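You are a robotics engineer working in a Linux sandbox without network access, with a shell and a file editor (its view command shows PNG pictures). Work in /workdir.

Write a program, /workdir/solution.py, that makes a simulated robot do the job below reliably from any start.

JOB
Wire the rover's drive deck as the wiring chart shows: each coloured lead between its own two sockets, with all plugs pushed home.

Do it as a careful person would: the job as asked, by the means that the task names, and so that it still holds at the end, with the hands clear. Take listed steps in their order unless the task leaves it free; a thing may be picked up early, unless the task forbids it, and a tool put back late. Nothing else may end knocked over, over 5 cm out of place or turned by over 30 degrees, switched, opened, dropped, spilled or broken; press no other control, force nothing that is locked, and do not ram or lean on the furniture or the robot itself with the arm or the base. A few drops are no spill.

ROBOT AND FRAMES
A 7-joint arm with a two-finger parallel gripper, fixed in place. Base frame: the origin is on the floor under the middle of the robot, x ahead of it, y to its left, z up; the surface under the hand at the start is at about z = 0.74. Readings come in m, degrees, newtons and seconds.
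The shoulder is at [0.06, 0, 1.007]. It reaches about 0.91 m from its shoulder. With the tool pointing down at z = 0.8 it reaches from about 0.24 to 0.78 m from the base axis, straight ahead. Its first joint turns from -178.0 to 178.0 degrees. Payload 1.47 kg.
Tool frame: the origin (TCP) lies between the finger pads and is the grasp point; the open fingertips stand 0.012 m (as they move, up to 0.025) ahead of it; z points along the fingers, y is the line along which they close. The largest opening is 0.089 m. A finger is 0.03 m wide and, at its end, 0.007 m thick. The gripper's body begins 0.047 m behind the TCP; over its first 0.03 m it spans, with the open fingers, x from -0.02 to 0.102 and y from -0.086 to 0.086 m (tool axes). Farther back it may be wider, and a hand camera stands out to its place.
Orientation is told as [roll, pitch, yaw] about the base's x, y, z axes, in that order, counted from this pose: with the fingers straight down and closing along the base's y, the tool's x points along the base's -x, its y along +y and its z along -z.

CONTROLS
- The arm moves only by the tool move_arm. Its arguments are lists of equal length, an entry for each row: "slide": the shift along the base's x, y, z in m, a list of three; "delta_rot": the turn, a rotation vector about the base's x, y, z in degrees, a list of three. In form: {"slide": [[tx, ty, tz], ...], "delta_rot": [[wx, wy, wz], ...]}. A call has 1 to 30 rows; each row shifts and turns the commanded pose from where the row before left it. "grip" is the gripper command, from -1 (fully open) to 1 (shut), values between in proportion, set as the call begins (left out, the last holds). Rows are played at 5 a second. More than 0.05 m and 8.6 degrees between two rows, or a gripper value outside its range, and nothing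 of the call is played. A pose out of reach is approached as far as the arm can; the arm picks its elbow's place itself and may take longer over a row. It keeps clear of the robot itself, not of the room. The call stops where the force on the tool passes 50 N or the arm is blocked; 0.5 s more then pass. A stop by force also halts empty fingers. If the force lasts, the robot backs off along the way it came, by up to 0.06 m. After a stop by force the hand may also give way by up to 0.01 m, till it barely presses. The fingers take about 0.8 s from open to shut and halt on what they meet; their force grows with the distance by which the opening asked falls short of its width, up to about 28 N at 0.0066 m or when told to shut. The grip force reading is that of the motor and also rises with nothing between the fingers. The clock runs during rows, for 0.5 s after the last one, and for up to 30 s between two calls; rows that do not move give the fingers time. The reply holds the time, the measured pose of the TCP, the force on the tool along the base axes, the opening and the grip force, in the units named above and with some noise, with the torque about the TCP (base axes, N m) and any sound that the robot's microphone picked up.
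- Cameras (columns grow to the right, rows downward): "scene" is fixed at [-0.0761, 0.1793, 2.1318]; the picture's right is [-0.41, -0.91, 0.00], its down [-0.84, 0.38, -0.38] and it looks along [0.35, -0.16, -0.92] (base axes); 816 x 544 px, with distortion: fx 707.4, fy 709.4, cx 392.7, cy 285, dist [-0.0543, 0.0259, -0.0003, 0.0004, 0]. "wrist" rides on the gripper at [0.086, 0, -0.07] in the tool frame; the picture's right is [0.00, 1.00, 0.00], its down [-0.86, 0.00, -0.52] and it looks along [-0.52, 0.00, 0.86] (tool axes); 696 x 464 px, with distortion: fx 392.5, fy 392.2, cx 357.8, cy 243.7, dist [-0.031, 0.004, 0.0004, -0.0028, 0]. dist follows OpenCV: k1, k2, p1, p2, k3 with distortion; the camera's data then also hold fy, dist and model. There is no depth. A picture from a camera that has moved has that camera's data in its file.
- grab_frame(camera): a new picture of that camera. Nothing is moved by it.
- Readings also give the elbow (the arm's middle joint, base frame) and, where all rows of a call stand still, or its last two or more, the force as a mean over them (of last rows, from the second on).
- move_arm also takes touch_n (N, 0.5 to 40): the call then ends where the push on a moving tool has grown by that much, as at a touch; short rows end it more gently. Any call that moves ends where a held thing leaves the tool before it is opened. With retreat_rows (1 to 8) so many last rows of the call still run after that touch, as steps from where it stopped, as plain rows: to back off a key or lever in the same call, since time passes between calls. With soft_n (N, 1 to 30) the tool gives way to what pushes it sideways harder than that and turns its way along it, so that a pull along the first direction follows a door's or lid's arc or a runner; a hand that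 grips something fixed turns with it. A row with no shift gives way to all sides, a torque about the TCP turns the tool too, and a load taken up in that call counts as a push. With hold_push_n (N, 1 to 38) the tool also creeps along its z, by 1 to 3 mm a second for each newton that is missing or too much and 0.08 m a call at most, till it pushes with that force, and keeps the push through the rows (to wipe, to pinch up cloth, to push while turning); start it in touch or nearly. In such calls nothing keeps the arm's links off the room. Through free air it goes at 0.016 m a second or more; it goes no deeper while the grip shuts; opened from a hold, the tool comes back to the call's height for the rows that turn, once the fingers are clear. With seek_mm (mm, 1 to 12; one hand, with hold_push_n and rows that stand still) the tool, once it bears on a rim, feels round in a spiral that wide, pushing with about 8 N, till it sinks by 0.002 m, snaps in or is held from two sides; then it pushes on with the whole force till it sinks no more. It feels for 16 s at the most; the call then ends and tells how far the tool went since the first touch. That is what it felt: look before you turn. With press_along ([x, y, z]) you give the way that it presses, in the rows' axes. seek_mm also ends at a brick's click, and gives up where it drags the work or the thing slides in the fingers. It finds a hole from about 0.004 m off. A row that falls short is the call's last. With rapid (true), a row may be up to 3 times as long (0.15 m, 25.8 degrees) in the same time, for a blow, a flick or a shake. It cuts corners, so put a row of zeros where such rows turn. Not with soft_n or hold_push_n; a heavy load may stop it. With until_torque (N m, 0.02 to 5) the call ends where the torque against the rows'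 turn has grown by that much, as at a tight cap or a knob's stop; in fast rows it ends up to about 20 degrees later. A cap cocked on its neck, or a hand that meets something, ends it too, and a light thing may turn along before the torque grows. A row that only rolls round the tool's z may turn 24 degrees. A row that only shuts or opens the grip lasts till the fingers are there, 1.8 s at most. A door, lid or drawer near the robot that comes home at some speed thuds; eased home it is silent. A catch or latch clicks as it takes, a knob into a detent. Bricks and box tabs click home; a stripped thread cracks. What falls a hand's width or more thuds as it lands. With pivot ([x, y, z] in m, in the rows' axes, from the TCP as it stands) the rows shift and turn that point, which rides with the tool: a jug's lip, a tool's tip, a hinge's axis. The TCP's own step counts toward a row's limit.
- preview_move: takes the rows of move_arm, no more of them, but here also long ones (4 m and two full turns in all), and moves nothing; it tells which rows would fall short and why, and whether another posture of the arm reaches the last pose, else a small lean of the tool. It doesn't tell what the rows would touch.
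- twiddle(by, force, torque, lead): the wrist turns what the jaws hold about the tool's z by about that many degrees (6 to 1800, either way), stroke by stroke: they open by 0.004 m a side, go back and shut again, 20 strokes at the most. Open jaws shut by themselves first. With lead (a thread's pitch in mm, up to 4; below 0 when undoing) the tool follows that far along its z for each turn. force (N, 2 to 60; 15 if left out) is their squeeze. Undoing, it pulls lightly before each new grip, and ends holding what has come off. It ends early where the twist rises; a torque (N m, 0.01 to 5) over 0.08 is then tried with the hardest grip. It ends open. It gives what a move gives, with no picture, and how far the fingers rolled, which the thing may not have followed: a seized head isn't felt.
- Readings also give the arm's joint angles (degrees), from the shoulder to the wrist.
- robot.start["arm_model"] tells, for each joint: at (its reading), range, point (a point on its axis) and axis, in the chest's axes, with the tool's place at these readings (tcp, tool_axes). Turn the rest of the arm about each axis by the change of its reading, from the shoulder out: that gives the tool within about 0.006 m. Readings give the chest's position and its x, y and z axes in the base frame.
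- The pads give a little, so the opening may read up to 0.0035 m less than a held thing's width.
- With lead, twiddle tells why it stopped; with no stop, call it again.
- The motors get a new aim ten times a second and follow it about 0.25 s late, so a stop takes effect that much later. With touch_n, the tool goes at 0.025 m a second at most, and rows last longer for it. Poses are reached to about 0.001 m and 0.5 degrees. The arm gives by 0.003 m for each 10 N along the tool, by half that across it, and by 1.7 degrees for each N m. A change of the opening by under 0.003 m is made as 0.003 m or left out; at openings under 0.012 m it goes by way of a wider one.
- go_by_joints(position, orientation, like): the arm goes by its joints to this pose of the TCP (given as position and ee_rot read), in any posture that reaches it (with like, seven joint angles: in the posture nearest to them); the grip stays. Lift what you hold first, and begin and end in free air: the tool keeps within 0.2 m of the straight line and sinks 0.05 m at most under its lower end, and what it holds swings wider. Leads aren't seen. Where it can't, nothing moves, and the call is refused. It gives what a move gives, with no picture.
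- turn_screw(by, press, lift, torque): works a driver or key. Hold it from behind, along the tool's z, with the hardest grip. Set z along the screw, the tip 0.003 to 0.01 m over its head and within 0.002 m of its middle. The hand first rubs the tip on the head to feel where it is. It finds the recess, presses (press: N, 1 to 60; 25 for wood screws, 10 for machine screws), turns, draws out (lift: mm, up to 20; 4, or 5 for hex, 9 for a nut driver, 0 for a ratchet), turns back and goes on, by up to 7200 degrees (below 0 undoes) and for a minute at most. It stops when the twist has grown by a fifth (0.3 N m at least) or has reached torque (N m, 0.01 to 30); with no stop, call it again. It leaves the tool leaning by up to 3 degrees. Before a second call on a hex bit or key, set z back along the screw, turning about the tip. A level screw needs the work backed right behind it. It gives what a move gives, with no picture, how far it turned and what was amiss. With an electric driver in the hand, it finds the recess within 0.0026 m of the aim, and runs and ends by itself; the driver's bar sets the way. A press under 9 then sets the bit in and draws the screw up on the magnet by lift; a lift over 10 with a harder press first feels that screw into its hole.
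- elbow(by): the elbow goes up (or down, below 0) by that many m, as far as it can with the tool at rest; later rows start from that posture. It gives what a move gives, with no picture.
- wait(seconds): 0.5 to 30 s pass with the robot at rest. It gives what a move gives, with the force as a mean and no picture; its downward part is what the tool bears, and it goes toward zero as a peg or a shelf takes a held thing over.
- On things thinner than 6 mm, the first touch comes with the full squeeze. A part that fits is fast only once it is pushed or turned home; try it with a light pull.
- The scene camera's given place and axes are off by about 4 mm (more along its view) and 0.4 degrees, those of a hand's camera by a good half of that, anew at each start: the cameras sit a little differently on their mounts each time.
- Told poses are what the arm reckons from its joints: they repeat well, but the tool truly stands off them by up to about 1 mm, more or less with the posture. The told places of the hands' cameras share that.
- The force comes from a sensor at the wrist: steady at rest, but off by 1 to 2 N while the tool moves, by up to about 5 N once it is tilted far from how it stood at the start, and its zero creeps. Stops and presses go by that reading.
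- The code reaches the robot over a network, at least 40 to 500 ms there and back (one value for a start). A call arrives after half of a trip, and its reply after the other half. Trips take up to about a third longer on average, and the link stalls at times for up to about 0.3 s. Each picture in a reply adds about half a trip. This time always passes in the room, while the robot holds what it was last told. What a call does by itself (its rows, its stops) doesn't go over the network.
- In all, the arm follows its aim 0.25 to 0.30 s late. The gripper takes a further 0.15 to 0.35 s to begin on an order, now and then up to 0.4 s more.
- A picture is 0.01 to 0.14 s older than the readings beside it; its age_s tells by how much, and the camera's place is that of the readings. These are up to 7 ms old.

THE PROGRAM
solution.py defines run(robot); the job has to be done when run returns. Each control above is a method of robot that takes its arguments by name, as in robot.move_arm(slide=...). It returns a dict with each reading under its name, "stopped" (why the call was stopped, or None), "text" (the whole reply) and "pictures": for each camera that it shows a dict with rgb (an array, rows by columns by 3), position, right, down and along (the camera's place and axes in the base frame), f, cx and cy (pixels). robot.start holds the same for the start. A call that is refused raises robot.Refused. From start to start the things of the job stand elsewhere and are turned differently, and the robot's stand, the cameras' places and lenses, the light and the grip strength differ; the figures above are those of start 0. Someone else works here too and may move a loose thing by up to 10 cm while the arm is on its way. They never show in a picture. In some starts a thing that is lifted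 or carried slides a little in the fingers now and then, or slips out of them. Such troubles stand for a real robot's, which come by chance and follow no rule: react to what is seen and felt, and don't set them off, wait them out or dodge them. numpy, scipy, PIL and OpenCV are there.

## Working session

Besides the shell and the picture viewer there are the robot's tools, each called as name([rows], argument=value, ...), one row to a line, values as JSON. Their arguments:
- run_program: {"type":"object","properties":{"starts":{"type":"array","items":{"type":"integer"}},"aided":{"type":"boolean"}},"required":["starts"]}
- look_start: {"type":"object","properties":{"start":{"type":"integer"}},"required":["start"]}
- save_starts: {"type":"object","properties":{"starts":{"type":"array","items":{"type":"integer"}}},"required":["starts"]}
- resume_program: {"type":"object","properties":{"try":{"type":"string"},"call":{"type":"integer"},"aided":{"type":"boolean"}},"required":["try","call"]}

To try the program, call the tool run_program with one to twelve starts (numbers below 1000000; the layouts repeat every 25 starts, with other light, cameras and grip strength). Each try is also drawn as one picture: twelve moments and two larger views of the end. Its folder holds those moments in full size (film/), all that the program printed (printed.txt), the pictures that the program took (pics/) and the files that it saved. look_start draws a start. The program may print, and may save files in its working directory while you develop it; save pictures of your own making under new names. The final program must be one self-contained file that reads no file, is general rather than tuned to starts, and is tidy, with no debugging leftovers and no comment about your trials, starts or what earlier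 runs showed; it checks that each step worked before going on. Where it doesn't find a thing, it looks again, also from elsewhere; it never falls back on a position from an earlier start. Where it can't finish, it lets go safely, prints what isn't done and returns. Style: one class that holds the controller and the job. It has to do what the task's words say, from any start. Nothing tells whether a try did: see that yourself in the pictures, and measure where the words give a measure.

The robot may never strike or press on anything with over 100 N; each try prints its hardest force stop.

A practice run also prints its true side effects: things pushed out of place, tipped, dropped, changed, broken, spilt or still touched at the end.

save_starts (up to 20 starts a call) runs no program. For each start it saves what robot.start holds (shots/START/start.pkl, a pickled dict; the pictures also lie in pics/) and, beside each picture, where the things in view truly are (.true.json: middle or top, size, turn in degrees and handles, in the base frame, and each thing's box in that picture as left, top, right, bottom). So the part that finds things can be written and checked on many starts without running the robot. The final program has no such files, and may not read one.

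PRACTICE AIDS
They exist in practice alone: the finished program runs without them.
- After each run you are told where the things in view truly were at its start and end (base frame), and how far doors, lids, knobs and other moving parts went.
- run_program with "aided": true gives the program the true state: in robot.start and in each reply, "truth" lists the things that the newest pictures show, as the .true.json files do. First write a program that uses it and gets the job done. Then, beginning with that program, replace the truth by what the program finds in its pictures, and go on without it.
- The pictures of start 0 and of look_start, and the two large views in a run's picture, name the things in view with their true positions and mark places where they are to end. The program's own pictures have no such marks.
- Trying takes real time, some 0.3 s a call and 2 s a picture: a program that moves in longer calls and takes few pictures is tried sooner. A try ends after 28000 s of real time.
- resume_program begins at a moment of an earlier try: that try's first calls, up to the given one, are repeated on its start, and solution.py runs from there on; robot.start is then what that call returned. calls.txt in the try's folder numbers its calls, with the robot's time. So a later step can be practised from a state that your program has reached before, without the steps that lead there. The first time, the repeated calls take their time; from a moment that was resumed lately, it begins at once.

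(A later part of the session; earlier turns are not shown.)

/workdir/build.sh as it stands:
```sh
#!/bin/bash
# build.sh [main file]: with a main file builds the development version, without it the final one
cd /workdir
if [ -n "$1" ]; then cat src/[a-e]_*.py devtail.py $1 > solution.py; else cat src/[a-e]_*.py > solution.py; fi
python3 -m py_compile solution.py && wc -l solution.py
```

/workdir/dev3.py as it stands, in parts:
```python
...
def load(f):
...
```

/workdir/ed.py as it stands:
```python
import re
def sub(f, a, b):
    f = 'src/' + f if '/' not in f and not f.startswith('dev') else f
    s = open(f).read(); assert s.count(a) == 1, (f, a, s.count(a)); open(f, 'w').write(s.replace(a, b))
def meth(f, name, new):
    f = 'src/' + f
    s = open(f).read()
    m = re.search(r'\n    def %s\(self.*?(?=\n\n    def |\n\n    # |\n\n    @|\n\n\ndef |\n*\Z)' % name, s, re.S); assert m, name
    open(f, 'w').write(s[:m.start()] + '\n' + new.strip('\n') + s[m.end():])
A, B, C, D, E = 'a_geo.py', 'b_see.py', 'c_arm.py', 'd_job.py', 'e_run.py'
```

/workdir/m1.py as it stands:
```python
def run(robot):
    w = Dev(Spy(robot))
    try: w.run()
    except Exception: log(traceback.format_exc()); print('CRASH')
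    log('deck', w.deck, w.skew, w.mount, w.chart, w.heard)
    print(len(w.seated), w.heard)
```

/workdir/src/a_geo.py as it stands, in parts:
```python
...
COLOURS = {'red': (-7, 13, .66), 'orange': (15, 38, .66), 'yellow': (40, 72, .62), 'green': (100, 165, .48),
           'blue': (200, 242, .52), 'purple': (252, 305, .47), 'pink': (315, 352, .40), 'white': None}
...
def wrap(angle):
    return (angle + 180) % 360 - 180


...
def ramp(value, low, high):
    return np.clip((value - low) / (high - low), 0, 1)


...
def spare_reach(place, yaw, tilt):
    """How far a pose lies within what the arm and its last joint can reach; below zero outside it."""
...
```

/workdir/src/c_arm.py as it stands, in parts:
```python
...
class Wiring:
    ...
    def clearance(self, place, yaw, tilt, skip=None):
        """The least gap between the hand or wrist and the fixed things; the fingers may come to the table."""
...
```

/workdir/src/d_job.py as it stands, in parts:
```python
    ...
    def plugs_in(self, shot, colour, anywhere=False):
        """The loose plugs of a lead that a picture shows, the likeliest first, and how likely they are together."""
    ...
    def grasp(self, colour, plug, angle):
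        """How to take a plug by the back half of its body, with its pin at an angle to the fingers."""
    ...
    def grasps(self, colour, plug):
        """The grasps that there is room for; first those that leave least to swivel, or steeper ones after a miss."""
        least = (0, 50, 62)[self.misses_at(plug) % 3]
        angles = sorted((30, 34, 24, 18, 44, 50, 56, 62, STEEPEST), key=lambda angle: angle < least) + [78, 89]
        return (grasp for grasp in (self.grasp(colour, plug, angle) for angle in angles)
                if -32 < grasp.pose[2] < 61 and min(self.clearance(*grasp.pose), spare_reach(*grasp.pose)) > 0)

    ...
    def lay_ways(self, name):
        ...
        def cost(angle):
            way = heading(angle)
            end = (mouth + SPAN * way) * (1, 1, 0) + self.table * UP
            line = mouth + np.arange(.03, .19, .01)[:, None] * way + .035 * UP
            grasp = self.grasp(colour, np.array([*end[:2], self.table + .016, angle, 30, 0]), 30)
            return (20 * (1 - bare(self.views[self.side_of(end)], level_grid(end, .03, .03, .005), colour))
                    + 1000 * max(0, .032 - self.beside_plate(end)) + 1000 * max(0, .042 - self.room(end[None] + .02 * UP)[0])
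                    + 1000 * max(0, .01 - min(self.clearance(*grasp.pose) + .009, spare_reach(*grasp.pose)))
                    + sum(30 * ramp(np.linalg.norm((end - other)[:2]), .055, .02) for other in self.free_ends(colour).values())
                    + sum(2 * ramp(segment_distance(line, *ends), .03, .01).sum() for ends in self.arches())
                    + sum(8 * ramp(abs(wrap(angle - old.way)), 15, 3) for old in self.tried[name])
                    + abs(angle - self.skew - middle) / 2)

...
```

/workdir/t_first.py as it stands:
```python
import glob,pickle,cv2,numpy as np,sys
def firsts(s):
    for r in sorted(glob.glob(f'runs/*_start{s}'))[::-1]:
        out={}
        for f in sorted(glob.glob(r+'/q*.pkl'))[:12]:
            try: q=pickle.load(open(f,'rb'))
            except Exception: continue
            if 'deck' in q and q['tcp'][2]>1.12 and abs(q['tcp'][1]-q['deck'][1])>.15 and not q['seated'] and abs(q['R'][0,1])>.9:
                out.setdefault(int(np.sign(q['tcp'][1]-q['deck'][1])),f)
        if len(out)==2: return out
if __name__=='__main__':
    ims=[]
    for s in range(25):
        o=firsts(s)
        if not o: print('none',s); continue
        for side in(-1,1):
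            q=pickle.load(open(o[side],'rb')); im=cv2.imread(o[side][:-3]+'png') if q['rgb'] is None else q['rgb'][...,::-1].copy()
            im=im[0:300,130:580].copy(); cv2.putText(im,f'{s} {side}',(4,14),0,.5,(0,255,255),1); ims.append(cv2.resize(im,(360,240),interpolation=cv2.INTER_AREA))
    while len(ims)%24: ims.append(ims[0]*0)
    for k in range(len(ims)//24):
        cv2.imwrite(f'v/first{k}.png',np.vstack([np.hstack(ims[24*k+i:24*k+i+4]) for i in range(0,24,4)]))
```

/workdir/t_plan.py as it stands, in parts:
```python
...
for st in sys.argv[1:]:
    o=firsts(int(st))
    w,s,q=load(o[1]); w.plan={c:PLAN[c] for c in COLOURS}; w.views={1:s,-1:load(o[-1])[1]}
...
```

```bash
cd /workdir && python3 - <<'E'
from ed import *
sub(D,"+ abs(angle - self.skew - middle) / 2)","+ abs(angle - self.skew - middle))")
sub(D,"sum(8 * ramp(abs(wrap(angle - old.way)), 15, 3) for old in self.tried[name])","sum(14 * ramp(abs(wrap(angle - old.way)), 15, 3) for old in self.tried[name])")
E
sed -i 's/    o=firsts(int(st))/    o=firsts(int(st))\n    if not o: continue/' t_plan.py
./build.sh m1.py && python3 t_plan.py $(seq 0 24) 2>&1 | cut -c1-220
```

```text
1466 solution.py
0 [ 0.3943 -0.0515] [] ('red', 'pink', 'white', 'green', 'blue', 'orange', 'yellow', 'purple') 0.4s
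  purple grasps [[30, 34], [30, 34]]
   1:76(1/4) 8:-92(25/4) 4:-80(-45/4) 5:104(-12/14) 3:-68(-20/4) 6:108(36/4) 2:72(28/4) 7:-112(23/14)
1 [ 0.3945 -0.0999] [('orange', 'white'), ('green', 'pink')] ('red', 'green', 'pink', 'orange', 'white', 'blue', 'yellow', 'purple') 0.4s
  purple grasps [[44, 50], [56, 62]]
   1:76(-6/4) 5:104(-5/4) 8:-92(-42/4) 6:108(-2/4) 4:-80(-51/4) 3:-68(-57/4) 2:72(20/4) 7:-112(15/14)
2 [ 0.3952 -0.0998] [('yellow', 'green')] ('red', 'pink', 'white', 'blue', 'yellow', 'green', 'orange', 'purple') 0.4s
  purple grasps [[44, 50], [30, 34]]
   1:76(-7/4) 8:-92(18/4) 4:-80(-51/4) 3:-68(3/4) 2:72(20/4) 5:104(-50/4) 6:108(-47/4) 7:-112(15/14)
3 [ 0.4445 -0.1489] [('orange', 'red')] ('pink', 'white', 'orange', 'red', 'green', 'blue', 'yellow', 'purple') 0.4s
  purple grasps [[44, 50], [62, 68]]
   8:-92(0/4) 4:-80(-9/4) 6:108(-23/4) 1:76(-43/4) 5:104(-12/14) 3:-68(-1/14) 2:72(15/4) 7:-112(26/14)
5 [0.496  0.0009] [('orange', 'white'), ('pink', 'green')] ('red', 'pink', 'green', 'orange', 'white', 'blue', 'yellow', 'purple') 0.4s
  purple grasps [[30, 34], [30, 34]]
   1:76(7/4) 8:-92(22/4) 5:104(-50/4) 6:108(-1/4) 4:-84(-45/4) 3:-68(34/4) 2:72(20/4) 7:-112(18/14)
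6 [ 0.4959 -0.0508] [] ('red', 'pink', 'white', 'green', 'blue', 'orange', 'yellow', 'purple') 0.3s
  purple grasps [[44, 50], [68, 78]]
   1:76(1/4) 8:-92(15/4) 4:-84(-37/4) 5:104(-42/4) 3:-68(28/4) 6:108(37/4) 2:72(14/4) 7:-112(26/14)
7 [ 0.5445 -0.0504] [] ('red', 'pink', 'white', 'green', 'blue', 'orange', 'yellow', 'purple') 0.4s
  purple grasps [[44, 50], [56, 62]]
   1:76(1/4) 8:-92(17/4) 4:-84(-35/4) 5:104(-57/4) 3:-68(29/4) 6:108(38/4) 2:72(14/4) 7:-112(12/14)
8 [ 0.4957 -0.0498] [] ('red', 'pink', 'white', 'green', 'blue', 'orange', 'yellow', 'purple') 0.4s
  purple grasps [[44, 50], [30, 34]]
   1:76(1/4) 8:-92(15/4) 4:-80(-40/4) 5:104(-57/4) 3:-68(28/4) 6:108(38/4) 2:72(14/4) 7:-112(26/14)
14 [ 0.3931 -0.0007] [] ('red', 'pink', 'white', 'green', 'blue', 'orange', 'yellow', 'purple') 0.4s
  purple grasps [[30, 34], [30, 34]]
   1:76(-6/4) 8:-92(18/4) 4:-80(-53/4) 5:104(-48/4) 3:-68(-27/4) 6:108(30/4) 2:72(21/4) 7:-112(16/14)
16 [ 0.4449 -0.0502] [] ('red', 'pink', 'white', 'green', 'blue', 'orange', 'yellow', 'purple') 0.4s
  purple grasps [[30, 34], [30, 34]]
   1:76(1/4) 8:-92(13/4) 4:-80(-42/4) 5:104(-57/4) 3:-68(-18/4) 6:108(37/4) 2:72(13/4) 7:-112(25/14)
17 [0.3942 0.0494] [] ('red', 'pink', 'white', 'green', 'blue', 'orange', 'yellow', 'purple') 0.4s
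  purple grasps [[44, 50], [30, 34]]
   1:76(2/4) 8:-92(27/4) 4:-84(-40/4) 5:104(-9/14) 3:-68(-19/4) 6:108(39/4) 2:72(14/4) 7:-112(26/14)
20 [ 0.4957 -0.0006] [('yellow', 'green')] ('red', 'pink', 'white', 'blue', 'yellow', 'green', 'orange', 'purple') 0.4s
  purple grasps [[44, 50], [30, 34]]
   1:76(7/4) 8:-92(22/4) 4:-80(-49/4) 3:-68(4/4) 2:72(20/4) 5:104(-50/4) 6:108(-45/4) 7:-112(18/14)
21 [ 0.4447 -0.0492] [] ('red', 'pink', 'white', 'green', 'blue', 'orange', 'yellow', 'purple') 0.4s
  purple grasps [[30, 34], [30, 34]]
   1:76(1/4) 8:-92(13/4) 4:-84(-38/4) 5:104(-56/4) 3:-68(-18/4) 6:108(37/4) 2:72(14/4) 7:-112(25/14)
22 [0.4959 0.0012] [('orange', 'red')] ('pink', 'white', 'orange', 'red', 'green', 'blue', 'yellow', 'purple') 0.4s
  purple grasps [[44, 50], [56, 62]]
   8:-92(7/4) 4:-80(-4/4) 6:104(-11/4) 1:76(-38/4) 5:100(-1/14) 3:-68(34/4) 2:72(20/4) 7:-112(18/14)
23 [0.4956 0.0491] [('red', 'blue'), ('white', 'orange')] ('red', 'pink', 'white', 'green', 'blue', 'orange', 'yellow', 'purple') 0.4s
  purple grasps [[30, 34], [30, 34]]
   1:76(-2/4) 8:-92(28/4) 4:-80(-44/4) 5:104(-44/4) 3:-68(-20/4) 6:108(36/4) 2:72(26/4) 7:-112(24/14)
24 [0.4454 0.049 ] [('yellow', 'pink'), ('pink', 'purple')] ('red', 'green', 'orange', 'yellow', 'pink', 'white', 'blue', 'purple') 0.4s
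  purple grasps [[30, 34], [30, 34]]
   1:76(-0/4) 5:104(-12/4) 6:108(-7/4) 2:72(13/4) 8:-92(43/4) 4:-80(-44/4) 3:-68(-4/14) 7:-112(25/14)
```

```bash
cd /workdir && cat > t_purp.py <<'E'
from dev3 import *
import dev3
from t_first import firsts
PLAN={'red': ('1', 'BATTERY'), 'orange': ('6', 'RR'), 'yellow': ('2', 'LM'), 'green': ('5', 'LR'), 'blue': ('3', 'RF'), 'purple': ('7', 'RM'), 'pink': ('8', 'RADIO'), 'white': ('4', 'LF')}
C0=dev3.COUNTER
for st in sys.argv[1:]:
    o=firsts(int(st))
    if not o: continue
    w,s,q=load(o[-1]); w.plan={c:PLAN[c] for c in COLOURS}
    for c in COLOURS:
        ps,m=w.plugs_in(s,c)
        if m<1: continue
        for p in ps:
            out=[]
            for C in (C0,((-2,0),)):
                dev3.COUNTER=C
                out.append([g.angle for g in w.grasps(c,p)][:2])
            g=w.grasp(c,p,30)
            if out[0][:1]!=[30]: print(st,c,(p[:3]-w.deck).round(3),round(p[3]),out,'reach',round(spare_reach(*g.pose),3),'clear',round(w.clearance(*g.pose),3))
E
python3 t_purp.py 1 2 3 6 7 8 17 20 22
```

```text
1 purple [ 0.258 -0.431 -0.022] -4 [[44, 50], [44, 50]] reach 0.057 clear -0.036
1 purple [-0.013 -0.396 -0.025] 174 [[56, 62], [56, 62]] reach -0.073 clear 0.019
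2 yellow [ 0.263 -0.241 -0.022] 352 [[44, 50], [44, 50]] reach 0.182 clear -0.056
2 yellow [-0.009 -0.212 -0.024] 172 [[], []] reach 0.023 clear -0.013
2 purple [ 0.223 -0.327 -0.022] 26 [[44, 50], [44, 50]] reach 0.059 clear -0.009
3 yellow [-0.094 -0.334 -0.024] 172 [[50, 56], [50, 56]] reach -0.048 clear 0.019
3 green [-0.176 -0.245 -0.022] 182 [[44, 50], [44, 50]] reach 0.072 clear 0.01
3 purple [ 0.191 -0.411 -0.023] 353 [[44, 50], [44, 50]] reach 0.05 clear -0.025
3 purple [-0.079 -0.371 -0.025] 173 [[62, 68], [62, 68]] reach -0.081 clear 0.019
6 yellow [-0.078 -0.385 -0.024] 190 [[44, 50], [44, 50]] reach -0.019 clear 0.019
6 purple [ 0.255 -0.372 -0.022] 16 [[44, 50], [44, 50]] reach 0.017 clear -0.024
6 purple [-0.011 -0.434 -0.024] 195 [[68, 78], [68, 78]] reach -0.086 clear 0.019
7 yellow [-0.02  -0.361 -0.024] 193 [[62, 68], [62, 68]] reach -0.092 clear 0.019
7 yellow [ 0.242 -0.287 -0.022] 16 [[44, 50], [44, 50]] reach 0.043 clear -0.049
7 purple [ 0.182 -0.369 -0.022] 4 [[44, 50], [44, 50]] reach 0.068 clear -0.028
7 purple [-0.09  -0.37  -0.024] 175 [[56, 62], [56, 62]] reach -0.085 clear 0.019
7 pink [-0.114 -0.318 -0.024] 185 [[34, 44], [34, 44]] reach -0.011 clear 0.019
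8 yellow [ 0.24  -0.366 -0.022] -1 [[44, 50], [44, 50]] reach 0.072 clear -0.044
8 yellow [-0.034 -0.369 -0.024] 179 [[56, 62], [56, 62]] reach -0.079 clear 0.019
8 green [ 0.213 -0.209 -0.022] 1 [[44, 50], [44, 50]] reach 0.171 clear -0.028
8 green [-0.06  -0.211 -0.024] 181 [[50, 56], [50, 56]] reach 0.02 clear -0.009
8 purple [-0.145 -0.435 -0.024] 184 [[44, 50], [44, 50]] reach -0.012 clear 0.019
8 pink [-0.041 -0.308 -0.024] 185 [[44, 50], [44, 50]] reach -0.028 clear 0.019
17 yellow [-0.172 -0.361 -0.023] 185 [[44, 50], [44, 50]] reach 0.166 clear 0.011
17 purple [ 0.2   -0.444 -0.022] -3 [[44, 50], [44, 50]] reach 0.189 clear -0.017
20 yellow [ 0.195 -0.249 -0.024] 352 [[34, 44], [34, 44]] reach 0.191 clear -0.001
20 yellow [-0.077 -0.214 -0.024] 170 [[56, 62], [56, 62]] reach 0.032 clear -0.012
20 purple [-0.076 -0.442 -0.025] 190 [[44, 50], [44, 50]] reach -0.025 clear 0.019
22 yellow [-0.152 -0.341 -0.023] 178 [[44, 50], [44, 50]] reach 0.032 clear 0.012
22 green [-0.094 -0.204 -0.024] 182 [[34, 44], [34, 44]] reach 0.071 clear -0.003
22 purple [ 0.228 -0.431 -0.022] 5 [[44, 50], [44, 50]] reach 0.061 clear -0.025
22 purple [-0.044 -0.441 -0.025] 184 [[56, 62], [56, 62]] reach -0.069 clear 0.019
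```

run_program(starts=[42,45,28,47,49,26,27,30,29,34,35,36], aided=true)

```text
start 42: the program ran to its end; ended at 797 s after 459 calls; force stops 0; side effects: none; picture: runs/024_start42/film.png
truly, at the start (base frame, m): red lead middle [0.378, 0.402, 0.744]; red plug middle [0.241, 0.393, 0.748], turned -86.0 degrees; red plug middle [0.514, 0.41, 0.748], turned -86.0 degrees; yellow lead middle [0.359, -0.297, 0.744]; yellow plug middle [0.222, -0.312, 0.748], turned -84.0 degrees; yellow plug middle [0.494, -0.283, 0.748], turned -84.0 degrees; blue lead middle [0.404, 0.504, 0.744]; blue plug middle [0.276, 0.551, 0.748], turned -110.0 degrees; blue plug middle [0.533, 0.457, 0.748], turned -110.0 degrees; white lead middle [0.366, 0.254, 0.744]; white plug middle [0.229, 0.248, 0.748], turned -87.0 degrees; white plug middle [0.503, 0.261, 0.748], turned -87.0 degrees; green lead middle [0.473, -0.219, 0.744]; green plug middle [0.341, -0.187, 0.748], turned -104.0 degrees; green plug middle [0.605, -0.254, 0.748], turned -107.0 degrees; orange lead middle [0.482, 0.358, 0.744]
truly, at the end (base frame, m): red lead middle [0.415, 0.172, 0.856]; red plug middle [0.415, 0.114, 0.787], turned -10.0 degrees; red plug middle [0.405, 0.205, 0.787], turned 3.0 degrees; yellow lead middle [0.443, 0.076, 0.85]; yellow plug middle [0.483, 0.038, 0.786], turned 80.0 degrees; yellow plug middle [0.415, 0.067, 0.786], turned 177.0 degrees; blue lead middle [0.363, -0.033, 0.853]; blue plug middle [0.307, -0.072, 0.786], turned -16.0 degrees; blue plug middle [0.415, 0.021, 0.787], turned 3.0 degrees; white lead middle [0.438, -0.072, 0.852]; white plug middle [0.415, -0.027, 0.786], turned 146.0 degrees; white plug middle [0.483, -0.072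, 0.786], turned -126.0 degrees; green lead middle [0.428, 0.147, 0.855]; green plug middle [0.483, 0.148, 0.786], turned 140.0 degrees; green plug middle [0.375, 0.114, 0.786], turned -175.0 degrees; orange lead middle [0.332, 0.107, 0.858]
16 {'snap': 16, 'pop': 0}

start 45: the program ran to its end; ended at 762 s after 440 calls; force stops 0; side effects: none; picture: runs/024_start45/film.png
truly, at the start (base frame, m): red lead middle [0.548, 0.341, 0.744]; red plug middle [0.412, 0.35, 0.748], turned -94.0 degrees; red plug middle [0.685, 0.332, 0.748], turned -94.0 degrees; yellow lead middle [0.553, -0.231, 0.744]; yellow plug middle [0.417, -0.214, 0.748], turned -97.0 degrees; yellow plug middle [0.688, -0.249, 0.748], turned -97.0 degrees; blue lead middle [0.586, 0.386, 0.744]; blue plug middle [0.449, 0.388, 0.748], turned -91.0 degrees; blue plug middle [0.723, 0.384, 0.748], turned -91.0 degrees; white lead middle [0.462, 0.21, 0.744]; white plug middle [0.331, 0.177, 0.748], turned -69.0 degrees; white plug middle [0.596, 0.234, 0.748], turned -77.0 degrees; green lead middle [0.459, -0.221, 0.744]; green plug middle [0.322, -0.224, 0.748], turned -89.0 degrees; green plug middle [0.595, -0.217, 0.748], turned -89.0 degrees; orange lead middle [0.471, 0.286, 0.744]
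truly, at the end (base frame, m): red lead middle [0.513, 0.121, 0.857]; red plug middle [0.505, 0.155, 0.786], turned -176.0 degrees; red plug middle [0.515, 0.064, 0.787], turned 171.0 degrees; yellow lead middle [0.545, 0.028, 0.85]; yellow plug middle [0.583, -0.012, 0.786], turned 46.0 degrees; yellow plug middle [0.515, 0.017, 0.786], turned 167.0 degrees; blue lead middle [0.468, -0.09, 0.85]; blue plug middle [0.407, -0.122, 0.786], turned -48.0 degrees; blue plug middle [0.515, -0.03, 0.786], turned 10.0 degrees; white lead middle [0.531, -0.126, 0.828]; white plug middle [0.583, -0.122, 0.786], turned 34.0 degrees; white plug middle [0.515, -0.077, 0.786], turned -41.0 degrees; green lead middle [0.533, 0.096, 0.854]; green plug middle [0.475, 0.064, 0.786], turned -36.0 degrees; green plug middle [0.583, 0.098, 0.786], turned -124.0 degrees; orange lead middle [0.45, 0.071, 0.856]
16 {'snap': 16, 'pop': 0}

start 28: the program ran to its end; ended at 860 s after 449 calls; force stops 0; side effects: none; picture: runs/024_start28/film.png
truly, at the start (base frame, m): red lead middle [0.518, 0.17, 0.744]; red plug middle [0.382, 0.173, 0.748], turned -91.0 degrees; red plug middle [0.655, 0.167, 0.748], turned -91.0 degrees; yellow lead middle [0.487, -0.501, 0.744]; yellow plug middle [0.351, -0.485, 0.748], turned -97.0 degrees; yellow plug middle [0.623, -0.517, 0.748], turned -97.0 degrees; blue lead middle [0.525, 0.222, 0.744]; blue plug middle [0.389, 0.224, 0.748], turned -91.0 degrees; blue plug middle [0.662, 0.224, 0.748], turned -89.0 degrees; white lead middle [0.431, 0.105, 0.744]; white plug middle [0.294, 0.098, 0.748], turned -87.0 degrees; white plug middle [0.567, 0.113, 0.748], turned -87.0 degrees; green lead middle [0.405, -0.397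, 0.744]; green plug middle [0.269, -0.397, 0.748], turned -90.0 degrees; green plug middle [0.542, -0.397, 0.748], turned -90.0 degrees; orange lead middle [0.434, 0.188, 0.744]
truly, at the end (base frame, m): red lead middle [0.446, -0.028, 0.854]; red plug middle [0.465, -0.086, 0.786], turned 35.0 degrees; red plug middle [0.455, 0.005, 0.786], turned 0.0 degrees; yellow lead middle [0.494, -0.122, 0.848]; yellow plug middle [0.533, -0.162, 0.787], turned 42.0 degrees; yellow plug middle [0.465, -0.133, 0.786], turned 178.0 degrees; blue lead middle [0.41, -0.233, 0.851]; blue plug middle [0.357, -0.272, 0.786], turned -79.0 degrees; blue plug middle [0.465, -0.18, 0.786], turned -40.0 degrees; white lead middle [0.507, -0.262, 0.858]; white plug middle [0.465, -0.227, 0.787], turned 180.0 degrees; white plug middle [0.533, -0.273, 0.787], turned -178.0 degrees; green lead middle [0.479, -0.051, 0.854]; green plug middle [0.533, -0.052, 0.786], turned 114.0 degrees; green plug middle [0.425, -0.086, 0.786], turned -178.0 degrees; orange lead middle [0.394, -0.086, 0.812]
16 {'snap': 16, 'pop': 0}

start 47: the program ran to its end; ended at 814 s after 478 calls; force stops 0; side effects: none; picture: runs/024_start47/film.png
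truly, at the start (base frame, m): red lead middle [0.579, 0.324, 0.744]; red plug middle [0.442, 0.321, 0.748], turned -90.0 degrees; red plug middle [0.715, 0.322, 0.748], turned -93.0 degrees; yellow lead middle [0.478, -0.343, 0.744]; yellow plug middle [0.341, -0.342, 0.748], turned -91.0 degrees; yellow plug middle [0.615, -0.344, 0.748], turned -91.0 degrees; blue lead middle [0.536, 0.429, 0.744]; blue plug middle [0.4, 0.442, 0.748], turned -95.0 degrees; blue plug middle [0.672, 0.416, 0.748], turned -95.0 degrees; white lead middle [0.499, 0.237, 0.744]; white plug middle [0.362, 0.23, 0.748], turned -87.0 degrees; white plug middle [0.635, 0.245, 0.748], turned -87.0 degrees; green lead middle [0.536, -0.205, 0.744]; green plug middle [0.4, -0.205, 0.748], turned -90.0 degrees; green plug middle [0.673, -0.205, 0.748], turned -90.0 degrees; orange lead middle [0.464, 0.329, 0.744]
truly, at the end (base frame, m): red lead middle [0.531, 0.104, 0.845]; red plug middle [0.505, 0.154, 0.787], turned 108.0 degrees; red plug middle [0.515, 0.064, 0.786], turned 129.0 degrees; yellow lead middle [0.546, 0.037, 0.834]; yellow plug middle [0.515, 0.017, 0.786], turned 3.0 degrees; yellow plug middle [0.584, -0.013, 0.787], turned -137.0 degrees; blue lead middle [0.477, -0.09, 0.846]; blue plug middle [0.408, -0.122, 0.787], turned -48.0 degrees; blue plug middle [0.515, -0.03, 0.786], turned 54.0 degrees; white lead middle [0.556, -0.113, 0.858]; white plug middle [0.583, -0.123, 0.787], turned 17.0 degrees; white plug middle [0.515, -0.077, 0.786], turned 4.0 degrees; green lead middle [0.524, 0.1, 0.854]; green plug middle [0.583, 0.099, 0.787], turned 145.0 degrees; green plug middle [0.475, 0.064, 0.786], turned -172.0 degrees; orange lead middle [0.442, 0.062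, 0.812]
16 {'snap': 16, 'pop': 0}

start 49: the program ran to its end; ended at 747 s after 472 calls; force stops 0; side effects: none; picture: runs/024_start49/film.png
truly, at the start (base frame, m): red lead middle [0.536, 0.37, 0.744]; red plug middle [0.401, 0.39, 0.748], turned -98.0 degrees; red plug middle [0.671, 0.35, 0.748], turned -98.0 degrees; yellow lead middle [0.413, -0.299, 0.746]; yellow plug middle [0.277, -0.314, 0.748], turned -87.0 degrees; yellow plug middle [0.549, -0.281, 0.748], turned -84.0 degrees; blue lead middle [0.501, 0.425, 0.744]; blue plug middle [0.365, 0.442, 0.748], turned -97.0 degrees; blue plug middle [0.636, 0.408, 0.748], turned -97.0 degrees; white lead middle [0.414, 0.258, 0.744]; white plug middle [0.277, 0.25, 0.748], turned -86.0 degrees; white plug middle [0.55, 0.267, 0.748], turned -86.0 degrees; green lead middle [0.424, -0.162, 0.744]; green plug middle [0.287, -0.155, 0.748], turned -93.0 degrees; green plug middle [0.561, -0.169, 0.748], turned -93.0 degrees; orange lead middle [0.43, 0.317, 0.744]
truly, at the end (base frame, m): red lead middle [0.482, 0.168, 0.848]; red plug middle [0.465, 0.114, 0.786], turned -13.0 degrees; red plug middle [0.455, 0.205, 0.786], turned 12.0 degrees; yellow lead middle [0.493, 0.075, 0.85]; yellow plug middle [0.534, 0.038, 0.787], turned 79.0 degrees; yellow plug middle [0.465, 0.067, 0.786], turned 175.0 degrees; blue lead middle [0.417, -0.038, 0.851]; blue plug middle [0.357, -0.072, 0.786], turned -27.0 degrees; blue plug middle [0.465, 0.02, 0.786], turned 18.0 degrees; white lead middle [0.492, -0.07, 0.856]; white plug middle [0.465, -0.027, 0.787], turned 149.0 degrees; white plug middle [0.533, -0.072, 0.786], turned -128.0 degrees; green lead middle [0.475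, 0.153, 0.847]; green plug middle [0.425, 0.114, 0.786], turned 3.0 degrees; green plug middle [0.532, 0.148, 0.787], turned -73.0 degrees; orange lead middle [0.406, 0.129, 0.833]
16 {'snap': 16, 'pop': 0}

start 26: the program ran to its end; ended at 885 s after 476 calls; force stops 0; side effects: none; picture: runs/024_start26/film.png
truly, at the start (base frame, m): red lead middle [0.45, 0.234, 0.744]; red plug middle [0.313, 0.231, 0.748], turned -89.0 degrees; red plug middle [0.586, 0.237, 0.748], turned -89.0 degrees; yellow lead middle [0.458, -0.448, 0.744]; yellow plug middle [0.323, -0.427, 0.748], turned -99.0 degrees; yellow plug middle [0.593, -0.469, 0.748], turned -99.0 degrees; blue lead middle [0.391, 0.277, 0.744]; blue plug middle [0.254, 0.272, 0.748], turned -88.0 degrees; blue plug middle [0.528, 0.281, 0.748], turned -88.0 degrees; white lead middle [0.457, 0.127, 0.744]; white plug middle [0.322, 0.152, 0.748], turned -100.0 degrees; white plug middle [0.592, 0.109, 0.748], turned -93.0 degrees; green lead middle [0.387, -0.327, 0.744]; green plug middle [0.253, -0.299, 0.748], turned -102.0 degrees; green plug middle [0.521, -0.354, 0.748], turned -102.0 degrees; orange lead middle [0.368, 0.121, 0.744]
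truly, at the end (base frame, m): red lead middle [0.397, 0.026, 0.853]; red plug middle [0.405, 0.055, 0.786], turned -97.0 degrees; red plug middle [0.415, -0.036, 0.786], turned 176.0 degrees; yellow lead middle [0.442, -0.076, 0.853]; yellow plug middle [0.415, -0.083, 0.786], turned 2.0 degrees; yellow plug middle [0.483, -0.112, 0.786], turned -105.0 degrees; blue lead middle [0.37, -0.19, 0.85]; blue plug middle [0.415, -0.13, 0.786], turned -155.0 degrees; blue plug middle [0.307, -0.222, 0.786], turned 139.0 degrees; white lead middle [0.44, -0.214, 0.858]; white plug middle [0.484, -0.222, 0.787], turned 49.0 degrees; white plug middle [0.415, -0.177, 0.786], turned -42.0 degrees; green lead middle [0.426, 0.002, 0.852]; green plug middle [0.375, -0.036, 0.786], turned 9.0 degrees; green plug middle [0.482, -0.002, 0.787], turned -61.0 degrees; orange lead middle [0.367, -0.03, 0.832]
16 {'snap': 16, 'pop': 0}

start 27: the program ran to its end; ended at 925 s after 435 calls; force stops 0; side effects: none; picture: runs/024_start27/film.png
truly, at the start (base frame, m): red lead middle [0.469, 0.252, 0.744]; red plug middle [0.334, 0.275, 0.748], turned -100.0 degrees; red plug middle [0.603, 0.229, 0.748], turned -100.0 degrees; yellow lead middle [0.522, -0.328, 0.744]; yellow plug middle [0.386, -0.314, 0.748], turned -96.0 degrees; yellow plug middle [0.658, -0.341, 0.748], turned -96.0 degrees; blue lead middle [0.414, 0.332, 0.744]; blue plug middle [0.282, 0.365, 0.748], turned -104.0 degrees; blue plug middle [0.547, 0.298, 0.748], turned -104.0 degrees; white lead middle [0.436, 0.128, 0.744]; white plug middle [0.3, 0.147, 0.748], turned -98.0 degrees; white plug middle [0.571, 0.11, 0.748], turned -98.0 degrees; green lead middle [0.362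, -0.309, 0.744]; green plug middle [0.225, -0.314, 0.748], turned -88.0 degrees; green plug middle [0.498, -0.305, 0.748], turned -88.0 degrees; orange lead middle [0.37, 0.197, 0.744]
truly, at the end (base frame, m): red lead middle [0.406, 0.023, 0.855]; red plug middle [0.415, -0.036, 0.786], turned -4.0 degrees; red plug middle [0.405, 0.055, 0.786], turned -6.0 degrees; yellow lead middle [0.441, -0.075, 0.851]; yellow plug middle [0.483, -0.112, 0.786], turned 79.0 degrees; yellow plug middle [0.415, -0.083, 0.786], turned -177.0 degrees; blue lead middle [0.367, -0.19, 0.849]; blue plug middle [0.307, -0.222, 0.786], turned -41.0 degrees; blue plug middle [0.415, -0.13, 0.786], turned 9.0 degrees; white lead middle [0.441, -0.216, 0.857]; white plug middle [0.483, -0.222, 0.786], turned 49.0 degrees; white plug middle [0.415, -0.177, 0.787], turned -43.0 degrees; green lead middle [0.434, 0.0, 0.852]; green plug middle [0.375, -0.036, 0.786], turned -34.0 degrees; green plug middle [0.483, -0.002, 0.786], turned -150.0 degrees; orange lead middle [0.345, -0.03, 0.857]
16 {'snap': 16, 'pop': 0}

start 30: the program ran to its end; ended at 864 s after 484 calls; force stops 0; side effects: none; picture: runs/024_start30/film.png
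truly, at the start (base frame, m): red lead middle [0.478, 0.344, 0.744]; red plug middle [0.341, 0.35, 0.748], turned -93.0 degrees; red plug middle [0.614, 0.338, 0.748], turned -93.0 degrees; yellow lead middle [0.469, -0.349, 0.744]; yellow plug middle [0.332, -0.354, 0.748], turned -88.0 degrees; yellow plug middle [0.605, -0.345, 0.748], turned -88.0 degrees; blue lead middle [0.49, 0.455, 0.744]; blue plug middle [0.355, 0.435, 0.748], turned -82.0 degrees; blue plug middle [0.626, 0.474, 0.748], turned -82.0 degrees; white lead middle [0.503, 0.22, 0.744]; white plug middle [0.367, 0.209, 0.748], turned -85.0 degrees; white plug middle [0.639, 0.232, 0.748], turned -85.0 degrees; green lead middle [0.562, -0.25, 0.744]; green plug middle [0.43, -0.212, 0.748], turned -106.0 degrees; green plug middle [0.694, -0.287, 0.748], turned -103.0 degrees; orange lead middle [0.568, 0.248, 0.744]
truly, at the end (base frame, m): red lead middle [0.513, 0.121, 0.856]; red plug middle [0.515, 0.064, 0.786], turned -6.0 degrees; red plug middle [0.505, 0.155, 0.786], turned 4.0 degrees; yellow lead middle [0.541, 0.027, 0.849]; yellow plug middle [0.583, -0.012, 0.786], turned 44.0 degrees; yellow plug middle [0.515, 0.017, 0.786], turned -175.0 degrees; blue lead middle [0.475, -0.09, 0.847]; blue plug middle [0.407, -0.122, 0.787], turned -49.0 degrees; blue plug middle [0.515, -0.03, 0.786], turned 55.0 degrees; white lead middle [0.545, -0.114, 0.859]; white plug middle [0.515, -0.077, 0.787], turned 140.0 degrees; white plug middle [0.583, -0.122, 0.786], turned -148.0 degrees; green lead middle [0.535, 0.097, 0.854]; green plug middle [0.583, 0.099, 0.787], turned 70.0 degrees; green plug middle [0.475, 0.064, 0.786], turned 144.0 degrees; orange lead middle [0.438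, 0.065, 0.857]
16 {'snap': 16, 'pop': 0}

start 29: the program ran to its end; ended at 838 s after 480 calls; force stops 0; side effects: none; picture: runs/024_start29/film.png
truly, at the start (base frame, m): red lead middle [0.409, 0.212, 0.744]; red plug middle [0.273, 0.21, 0.748], turned -89.0 degrees; red plug middle [0.546, 0.214, 0.748], turned -89.0 degrees; yellow lead middle [0.464, -0.415, 0.744]; yellow plug middle [0.327, -0.416, 0.748], turned -90.0 degrees; yellow plug middle [0.601, -0.415, 0.748], turned -90.0 degrees; blue lead middle [0.387, 0.297, 0.744]; blue plug middle [0.252, 0.283, 0.748], turned -84.0 degrees; blue plug middle [0.524, 0.311, 0.748], turned -84.0 degrees; white lead middle [0.391, 0.069, 0.744]; white plug middle [0.254, 0.075, 0.748], turned -92.0 degrees; white plug middle [0.527, 0.064, 0.748], turned -92.0 degrees; green lead middle [0.448, -0.367, 0.744]; green plug middle [0.311, -0.371, 0.748], turned -90.0 degrees; green plug middle [0.584, -0.358, 0.748], turned -86.0 degrees; orange lead middle [0.385, 0.151, 0.744]
truly, at the end (base frame, m): red lead middle [0.418, -0.036, 0.858]; red plug middle [0.405, 0.005, 0.786], turned -165.0 degrees; red plug middle [0.415, -0.086, 0.786], turned 168.0 degrees; yellow lead middle [0.44, -0.122, 0.849]; yellow plug middle [0.483, -0.161, 0.787], turned 68.0 degrees; yellow plug middle [0.415, -0.133, 0.786], turned 175.0 degrees; blue lead middle [0.368, -0.239, 0.85]; blue plug middle [0.307, -0.272, 0.787], turned -46.0 degrees; blue plug middle [0.415, -0.18, 0.786], turned 18.0 degrees; white lead middle [0.444, -0.266, 0.858]; white plug middle [0.415, -0.227, 0.786], turned 147.0 degrees; white plug middle [0.483, -0.272, 0.786], turned -138.0 degrees; green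 lead middle [0.419, -0.038, 0.836]; green plug middle [0.483, -0.052, 0.786], turned 112.0 degrees; green plug middle [0.375, -0.086, 0.786], turned -180.0 degrees; orange lead middle [0.329, -0.094, 0.856]
16 {'snap': 16, 'pop': 0}

start 34: the program ran to its end; ended at 839 s after 433 calls; force stops 0; side effects: none; picture: runs/024_start34/film.png
truly, at the start (base frame, m): red lead middle [0.402, 0.246, 0.744]; red plug middle [0.265, 0.24, 0.748], turned -88.0 degrees; red plug middle [0.539, 0.252, 0.748], turned -88.0 degrees; yellow lead middle [0.489, -0.424, 0.744]; yellow plug middle [0.353, -0.431, 0.748], turned -87.0 degrees; yellow plug middle [0.626, -0.417, 0.748], turned -87.0 degrees; blue lead middle [0.479, 0.274, 0.744]; blue plug middle [0.343, 0.279, 0.748], turned -92.0 degrees; blue plug middle [0.616, 0.269, 0.748], turned -92.0 degrees; white lead middle [0.385, 0.141, 0.744]; white plug middle [0.25, 0.16, 0.748], turned -98.0 degrees; white plug middle [0.521, 0.123, 0.748], turned -98.0 degrees; green lead middle [0.512, -0.338, 0.744]; green plug middle [0.38, -0.37, 0.748], turned -81.0 degrees; green plug middle [0.643, -0.301, 0.748], turned -77.0 degrees; orange lead middle [0.369, 0.199, 0.744]
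truly, at the end (base frame, m): red lead middle [0.417, 0.023, 0.852]; red plug middle [0.415, -0.036, 0.786], turned -6.0 degrees; red plug middle [0.405, 0.055, 0.786], turned 8.0 degrees; yellow lead middle [0.44, -0.074, 0.85]; yellow plug middle [0.483, -0.112, 0.786], turned 74.0 degrees; yellow plug middle [0.415, -0.083, 0.786], turned -180.0 degrees; blue lead middle [0.369, -0.194, 0.846]; blue plug middle [0.415, -0.13, 0.786], turned 174.0 degrees; blue plug middle [0.306, -0.223, 0.787], turned 139.0 degrees; white lead middle [0.439, -0.218, 0.855]; white plug middle [0.415, -0.177, 0.786], turned 138.0 degrees; white plug middle [0.483, -0.222, 0.786], turned -133.0 degrees; green lead middle [0.434, 0.002, 0.85]; green plug middle [0.483, -0.002, 0.786], turned 29.0 degrees; green plug middle [0.375, -0.036, 0.786], turned 144.0 degrees; orange lead middle [0.322, -0.055, 0.851]
16 {'snap': 16, 'pop': 0}

start 35: the program ran to its end; ended at 809 s after 438 calls; force stops 0; side effects: none; picture: runs/024_start35/film.png
truly, at the start (base frame, m): red lead middle [0.534, 0.334, 0.744]; red plug middle [0.398, 0.316, 0.748], turned -83.0 degrees; red plug middle [0.669, 0.351, 0.748], turned -83.0 degrees; yellow lead middle [0.538, -0.353, 0.744]; yellow plug middle [0.402, -0.368, 0.748], turned -87.0 degrees; yellow plug middle [0.674, -0.335, 0.748], turned -83.0 degrees; blue lead middle [0.422, 0.393, 0.744]; blue plug middle [0.285, 0.395, 0.748], turned -91.0 degrees; blue plug middle [0.559, 0.391, 0.748], turned -91.0 degrees; white lead middle [0.44, 0.188, 0.744]; white plug middle [0.303, 0.194, 0.748], turned -93.0 degrees; white plug middle [0.577, 0.182, 0.748], turned -93.0 degrees; green lead middle [0.453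, -0.295, 0.744]; green plug middle [0.317, -0.306, 0.748], turned -86.0 degrees; green plug middle [0.59, -0.284, 0.748], turned -86.0 degrees; orange lead middle [0.534, 0.244, 0.744]
truly, at the end (base frame, m): red lead middle [0.465, 0.069, 0.857]; red plug middle [0.465, 0.014, 0.786], turned -12.0 degrees; red plug middle [0.455, 0.105, 0.786], turned -1.0 degrees; yellow lead middle [0.493, -0.023, 0.851]; yellow plug middle [0.465, -0.033, 0.786], turned 10.0 degrees; yellow plug middle [0.533, -0.062, 0.787], turned -142.0 degrees; blue lead middle [0.419, -0.144, 0.845]; blue plug middle [0.357, -0.172, 0.786], turned -44.0 degrees; blue plug middle [0.465, -0.08, 0.786], turned 7.0 degrees; white lead middle [0.484, -0.178, 0.827]; white plug middle [0.533, -0.172, 0.786], turned 28.0 degrees; white plug middle [0.465, -0.127, 0.786], turned -32.0 degrees; green lead middle [0.484, 0.042, 0.855]; green plug middle [0.425, 0.014, 0.786], turned -42.0 degrees; green plug middle [0.533, 0.048, 0.786], turned -70.0 degrees; orange lead middle [0.386, 0.009, 0.857]
16 {'snap': 16, 'pop': 0}

start 36: the program ran to its end; ended at 765 s after 461 calls; force stops 0; side effects: none; picture: runs/024_start36/film.png
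truly, at the start (base frame, m): red lead middle [0.46, 0.33, 0.744]; red plug middle [0.323, 0.327, 0.748], turned -89.0 degrees; red plug middle [0.597, 0.334, 0.748], turned -89.0 degrees; yellow lead middle [0.505, -0.389, 0.744]; yellow plug middle [0.37, -0.413, 0.748], turned -80.0 degrees; yellow plug middle [0.64, -0.366, 0.748], turned -80.0 degrees; blue lead middle [0.417, 0.376, 0.744]; blue plug middle [0.281, 0.364, 0.748], turned -85.0 degrees; blue plug middle [0.553, 0.388, 0.748], turned -85.0 degrees; white lead middle [0.482, 0.219, 0.744]; white plug middle [0.346, 0.203, 0.748], turned -84.0 degrees; white plug middle [0.618, 0.236, 0.748], turned -83.0 degrees; green lead middle [0.358, -0.26, 0.744]; green plug middle [0.223, -0.243, 0.748], turned -97.0 degrees; green plug middle [0.494, -0.276, 0.748], turned -97.0 degrees; orange lead middle [0.372, 0.19, 0.746]
truly, at the end (base frame, m): red lead middle [0.417, 0.068, 0.857]; red plug middle [0.405, 0.105, 0.786], turned -179.0 degrees; red plug middle [0.415, 0.014, 0.786], turned 168.0 degrees; yellow lead middle [0.445, -0.022, 0.849]; yellow plug middle [0.414, -0.032, 0.787], turned -7.0 degrees; yellow plug middle [0.483, -0.062, 0.786], turned -113.0 degrees; blue lead middle [0.363, -0.142, 0.848]; blue plug middle [0.307, -0.172, 0.786], turned -140.0 degrees; blue plug middle [0.415, -0.08, 0.786], turned -29.0 degrees; white lead middle [0.441, -0.168, 0.856]; white plug middle [0.483, -0.172, 0.786], turned 38.0 degrees; white plug middle [0.415, -0.127, 0.786], turned -35.0 degrees; green lead middle [0.432, 0.046, 0.855]; green plug middle [0.483, 0.048, 0.786], turned 111.0 degrees; green plug middle [0.375, 0.014, 0.787], turned 153.0 degrees; orange lead middle [0.333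, 0.009, 0.858]
16 {'snap': 16, 'pop': 0}
```

```bash
cd /workdir && cat sumup.py && python3 sumup.py 024 | cut -c1-250; ls runs/024_start42 | grep -v '^q' ; ls runs/024_start42/film
```

```text
import sys,re,glob
for d in sorted(sum((glob.glob(f'/workdir/runs/{r}*') for r in sys.argv[1:]),[])):
    out=[];cur=None;n=0;pic=0;t=0
    for l in open(d+'/log.txt'):
        m=re.match(r'  (\d+) t(\d+)',l)
        if m: n=int(m.group(1)); t=m.group(2)
        m=re.match(r'   pic (\d+)',l)
        if m: pic=int(m.group(1))
        if l.startswith('wire_end ['): cur=[l.split()[1][1:4],f'c{n}']; out.append(cur)
        elif cur is None: continue
        elif l.startswith('plug_in ['): cur.append('>'+l.split()[1][1:-1])
        elif l.startswith('swivel ['): cur.append('sw'+l.split()[1][1:].split('.')[0])
        elif ' !! ' in l and not l.startswith('wire_end'): cur.append(f"!!{l.split()[0]}:{l.split('!! ')[1].strip()[4:]}(c{n},p{pic})")
        elif 'heard' in l: cur.append(re.search(r'heard: (\w+)',l).group(1)+('' if 'seek=' in l else f'(c{n})'))
        elif 'stopped in' in l and 'sank' not in l: cur.append(('touch' if 'touc=' in l else 'STOP')+f'(c{n})')
        elif 'out of reach' in l and m is None and l.startswith('  '): cur.append(f'short(c{n})')
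        elif re.match(r'(put_back|unplug|feel_tip|check_seats|stir|rock_home) \[',l): cur.append(l.split()[0])
        elif 'Error' in l: cur.append(l.strip())
    print('==',d.split('/')[-1],'t',t); print(' | '.join(' '.join(c) for c in out))
== 024_start26 t 885
red c18 >1 snap | gre c45 >5 snap | pin c71 >8 snap | ora c98 short(c116) !!bring_first:hand did not get where it was going(c117,p24) | ora c117 >6 snap | whi c128 >4 snap | blu c154 >3 sw14 rock_home snap(c180) | yel c184 >2 sw19 rock_home snap(c210
== 024_start27 t 924
red c18 >1 snap | pin c46 >8 rock_home snap(c70) | whi c74 >4 snap | blu c100 >3 snap | yel c126 >2 snap | gre c152 >5 snap | ora c178 >6 snap | pur c205 >7 sw14 snap | pur c235 >RM snap | yel c259 >LM snap | ora c283 >RR snap | blu c307 >RF snap | g
== 024_start28 t 859
pin c18 >8 snap | whi c45 >4 snap | ora c73 >6 snap | red c100 >1 snap | gre c127 >5 sw14 rock_home snap(c153) | blu c157 >3 snap | yel c185 >2 snap | pur c211 >7 sw13 snap | pur c243 >RM snap | yel c267 >LM snap | ora c291 >RR sw19 rock_home snap(c3
== 024_start29 t 837
red c18 >1 snap | gre c45 >5 snap | ora c71 >6 snap | yel c97 >2 snap | pin c123 >8 snap | whi c149 >4 sw14 rock_home snap(c176) | blu c180 >3 sw13 rock_home snap(c207) | pur c211 >7 sw14 rock_home snap(c237) | pur c241 >RM snap | yel c291 >LM snap(c
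== 024_start30 t 863
red c18 >1 snap | pin c46 >8 snap | gre c73 >5 snap | ora c99 >6 snap | whi c125 >4 sw18 rock_home snap(c151) | blu c155 >3 snap | yel c181 >2 snap | pur c207 >7 sw13 rock_home snap(c233) | pur c237 >RM snap | yel c261 >LM snap | ora c285 touch(c298)
== 024_start34 t 838
red c18 >1 snap | pin c46 >8 snap | whi c71 >4 snap | gre c97 >5 snap | blu c123 >3 snap | ora c149 >6 rock_home snap(c174) | yel c178 >2 snap | pur c204 >7 sw14 rock_home snap(c230) | pur c234 >RM snap | yel c258 >LM snap | ora c282 >RR snap | blu c
== 024_start35 t 808
red c18 >1 snap | pin c46 >8 snap | whi c73 >4 snap | gre c99 >5 snap | blu c125 >3 snap(c148) | ora c152 >6 snap | yel c178 >2 sw18 rock_home snap(c204) | pur c208 >7 sw14 rock_home snap(c234) | pur c238 >RM snap | yel c262 >LM snap | ora c286 >RR s
== 024_start36 t 765
red c18 >1 snap | pin c45 >8 snap | gre c72 >5 sw13 rock_home snap(c98) | ora c102 >6 snap | whi c128 >4 snap | blu c154 >3 snap | yel c180 >2 snap(c203) | pur c207 >7 sw29 rock_home snap(c233) | pur c237 >RM snap | yel c287 >LM snap | ora c311 >RR s
== 024_start42 t 797
red c18 >1 rock_home snap(c44) | pin c48 >8 snap | whi c74 >4 sw14 rock_home snap(c101) | gre c105 >5 sw14 rock_home snap(c131) | blu c135 >3 snap | ora c161 >6 feel_tip snap | yel c199 >2 snap | pur c225 >7 sw13 rock_home snap(c252) | pur c256 >RM s
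== 024_start45 t 762
red c18 >1 rock_home snap(c43) | pin c47 >8 snap | whi c74 >4 snap | blu c100 >3 snap | yel c126 >2 sw13 rock_home snap(c153) | gre c157 >5 snap | ora c183 >6 snap | pur c209 >7 sw13 snap | pur c240 >RM snap | yel c264 >LM snap | ora c288 >RR snap | 
== 024_start47 t 814
pin c18 >8 snap | whi c45 >4 snap | ora c71 >6 snap | red c98 >1 snap | gre c124 >5 sw13 rock_home snap(c150) | blu c154 >3 snap | yel c180 >2 snap | pur c206 >7 sw14 rock_home snap(c233) | pur c237 >RM snap | yel c261 >LM snap | ora c311 >RR sw19 sn
== 024_start49 t 746
red c18 >1 snap | gre c46 >5 snap | ora c72 >6 snap | yel c98 >2 snap | pin c124 >8 snap | whi c151 >4 snap(c178) | blu c182 >3 sw13 rock_home snap(c210) | pur c214 >7 sw13 rock_home snap(c242) | pur c246 >RM snap | yel c284 >LM snap | ora c308 touch
calls.txt
film
film.png
log.txt
pics
printed.txt
solution.py
00_0s.png
01_24s.png
02_64s.png
03_98s.png
04_128s.png
05_188s.png
06_241s.png
07_335s.png
08_418s.png
09_521s.png
10_731s.png
11_797s.png
```

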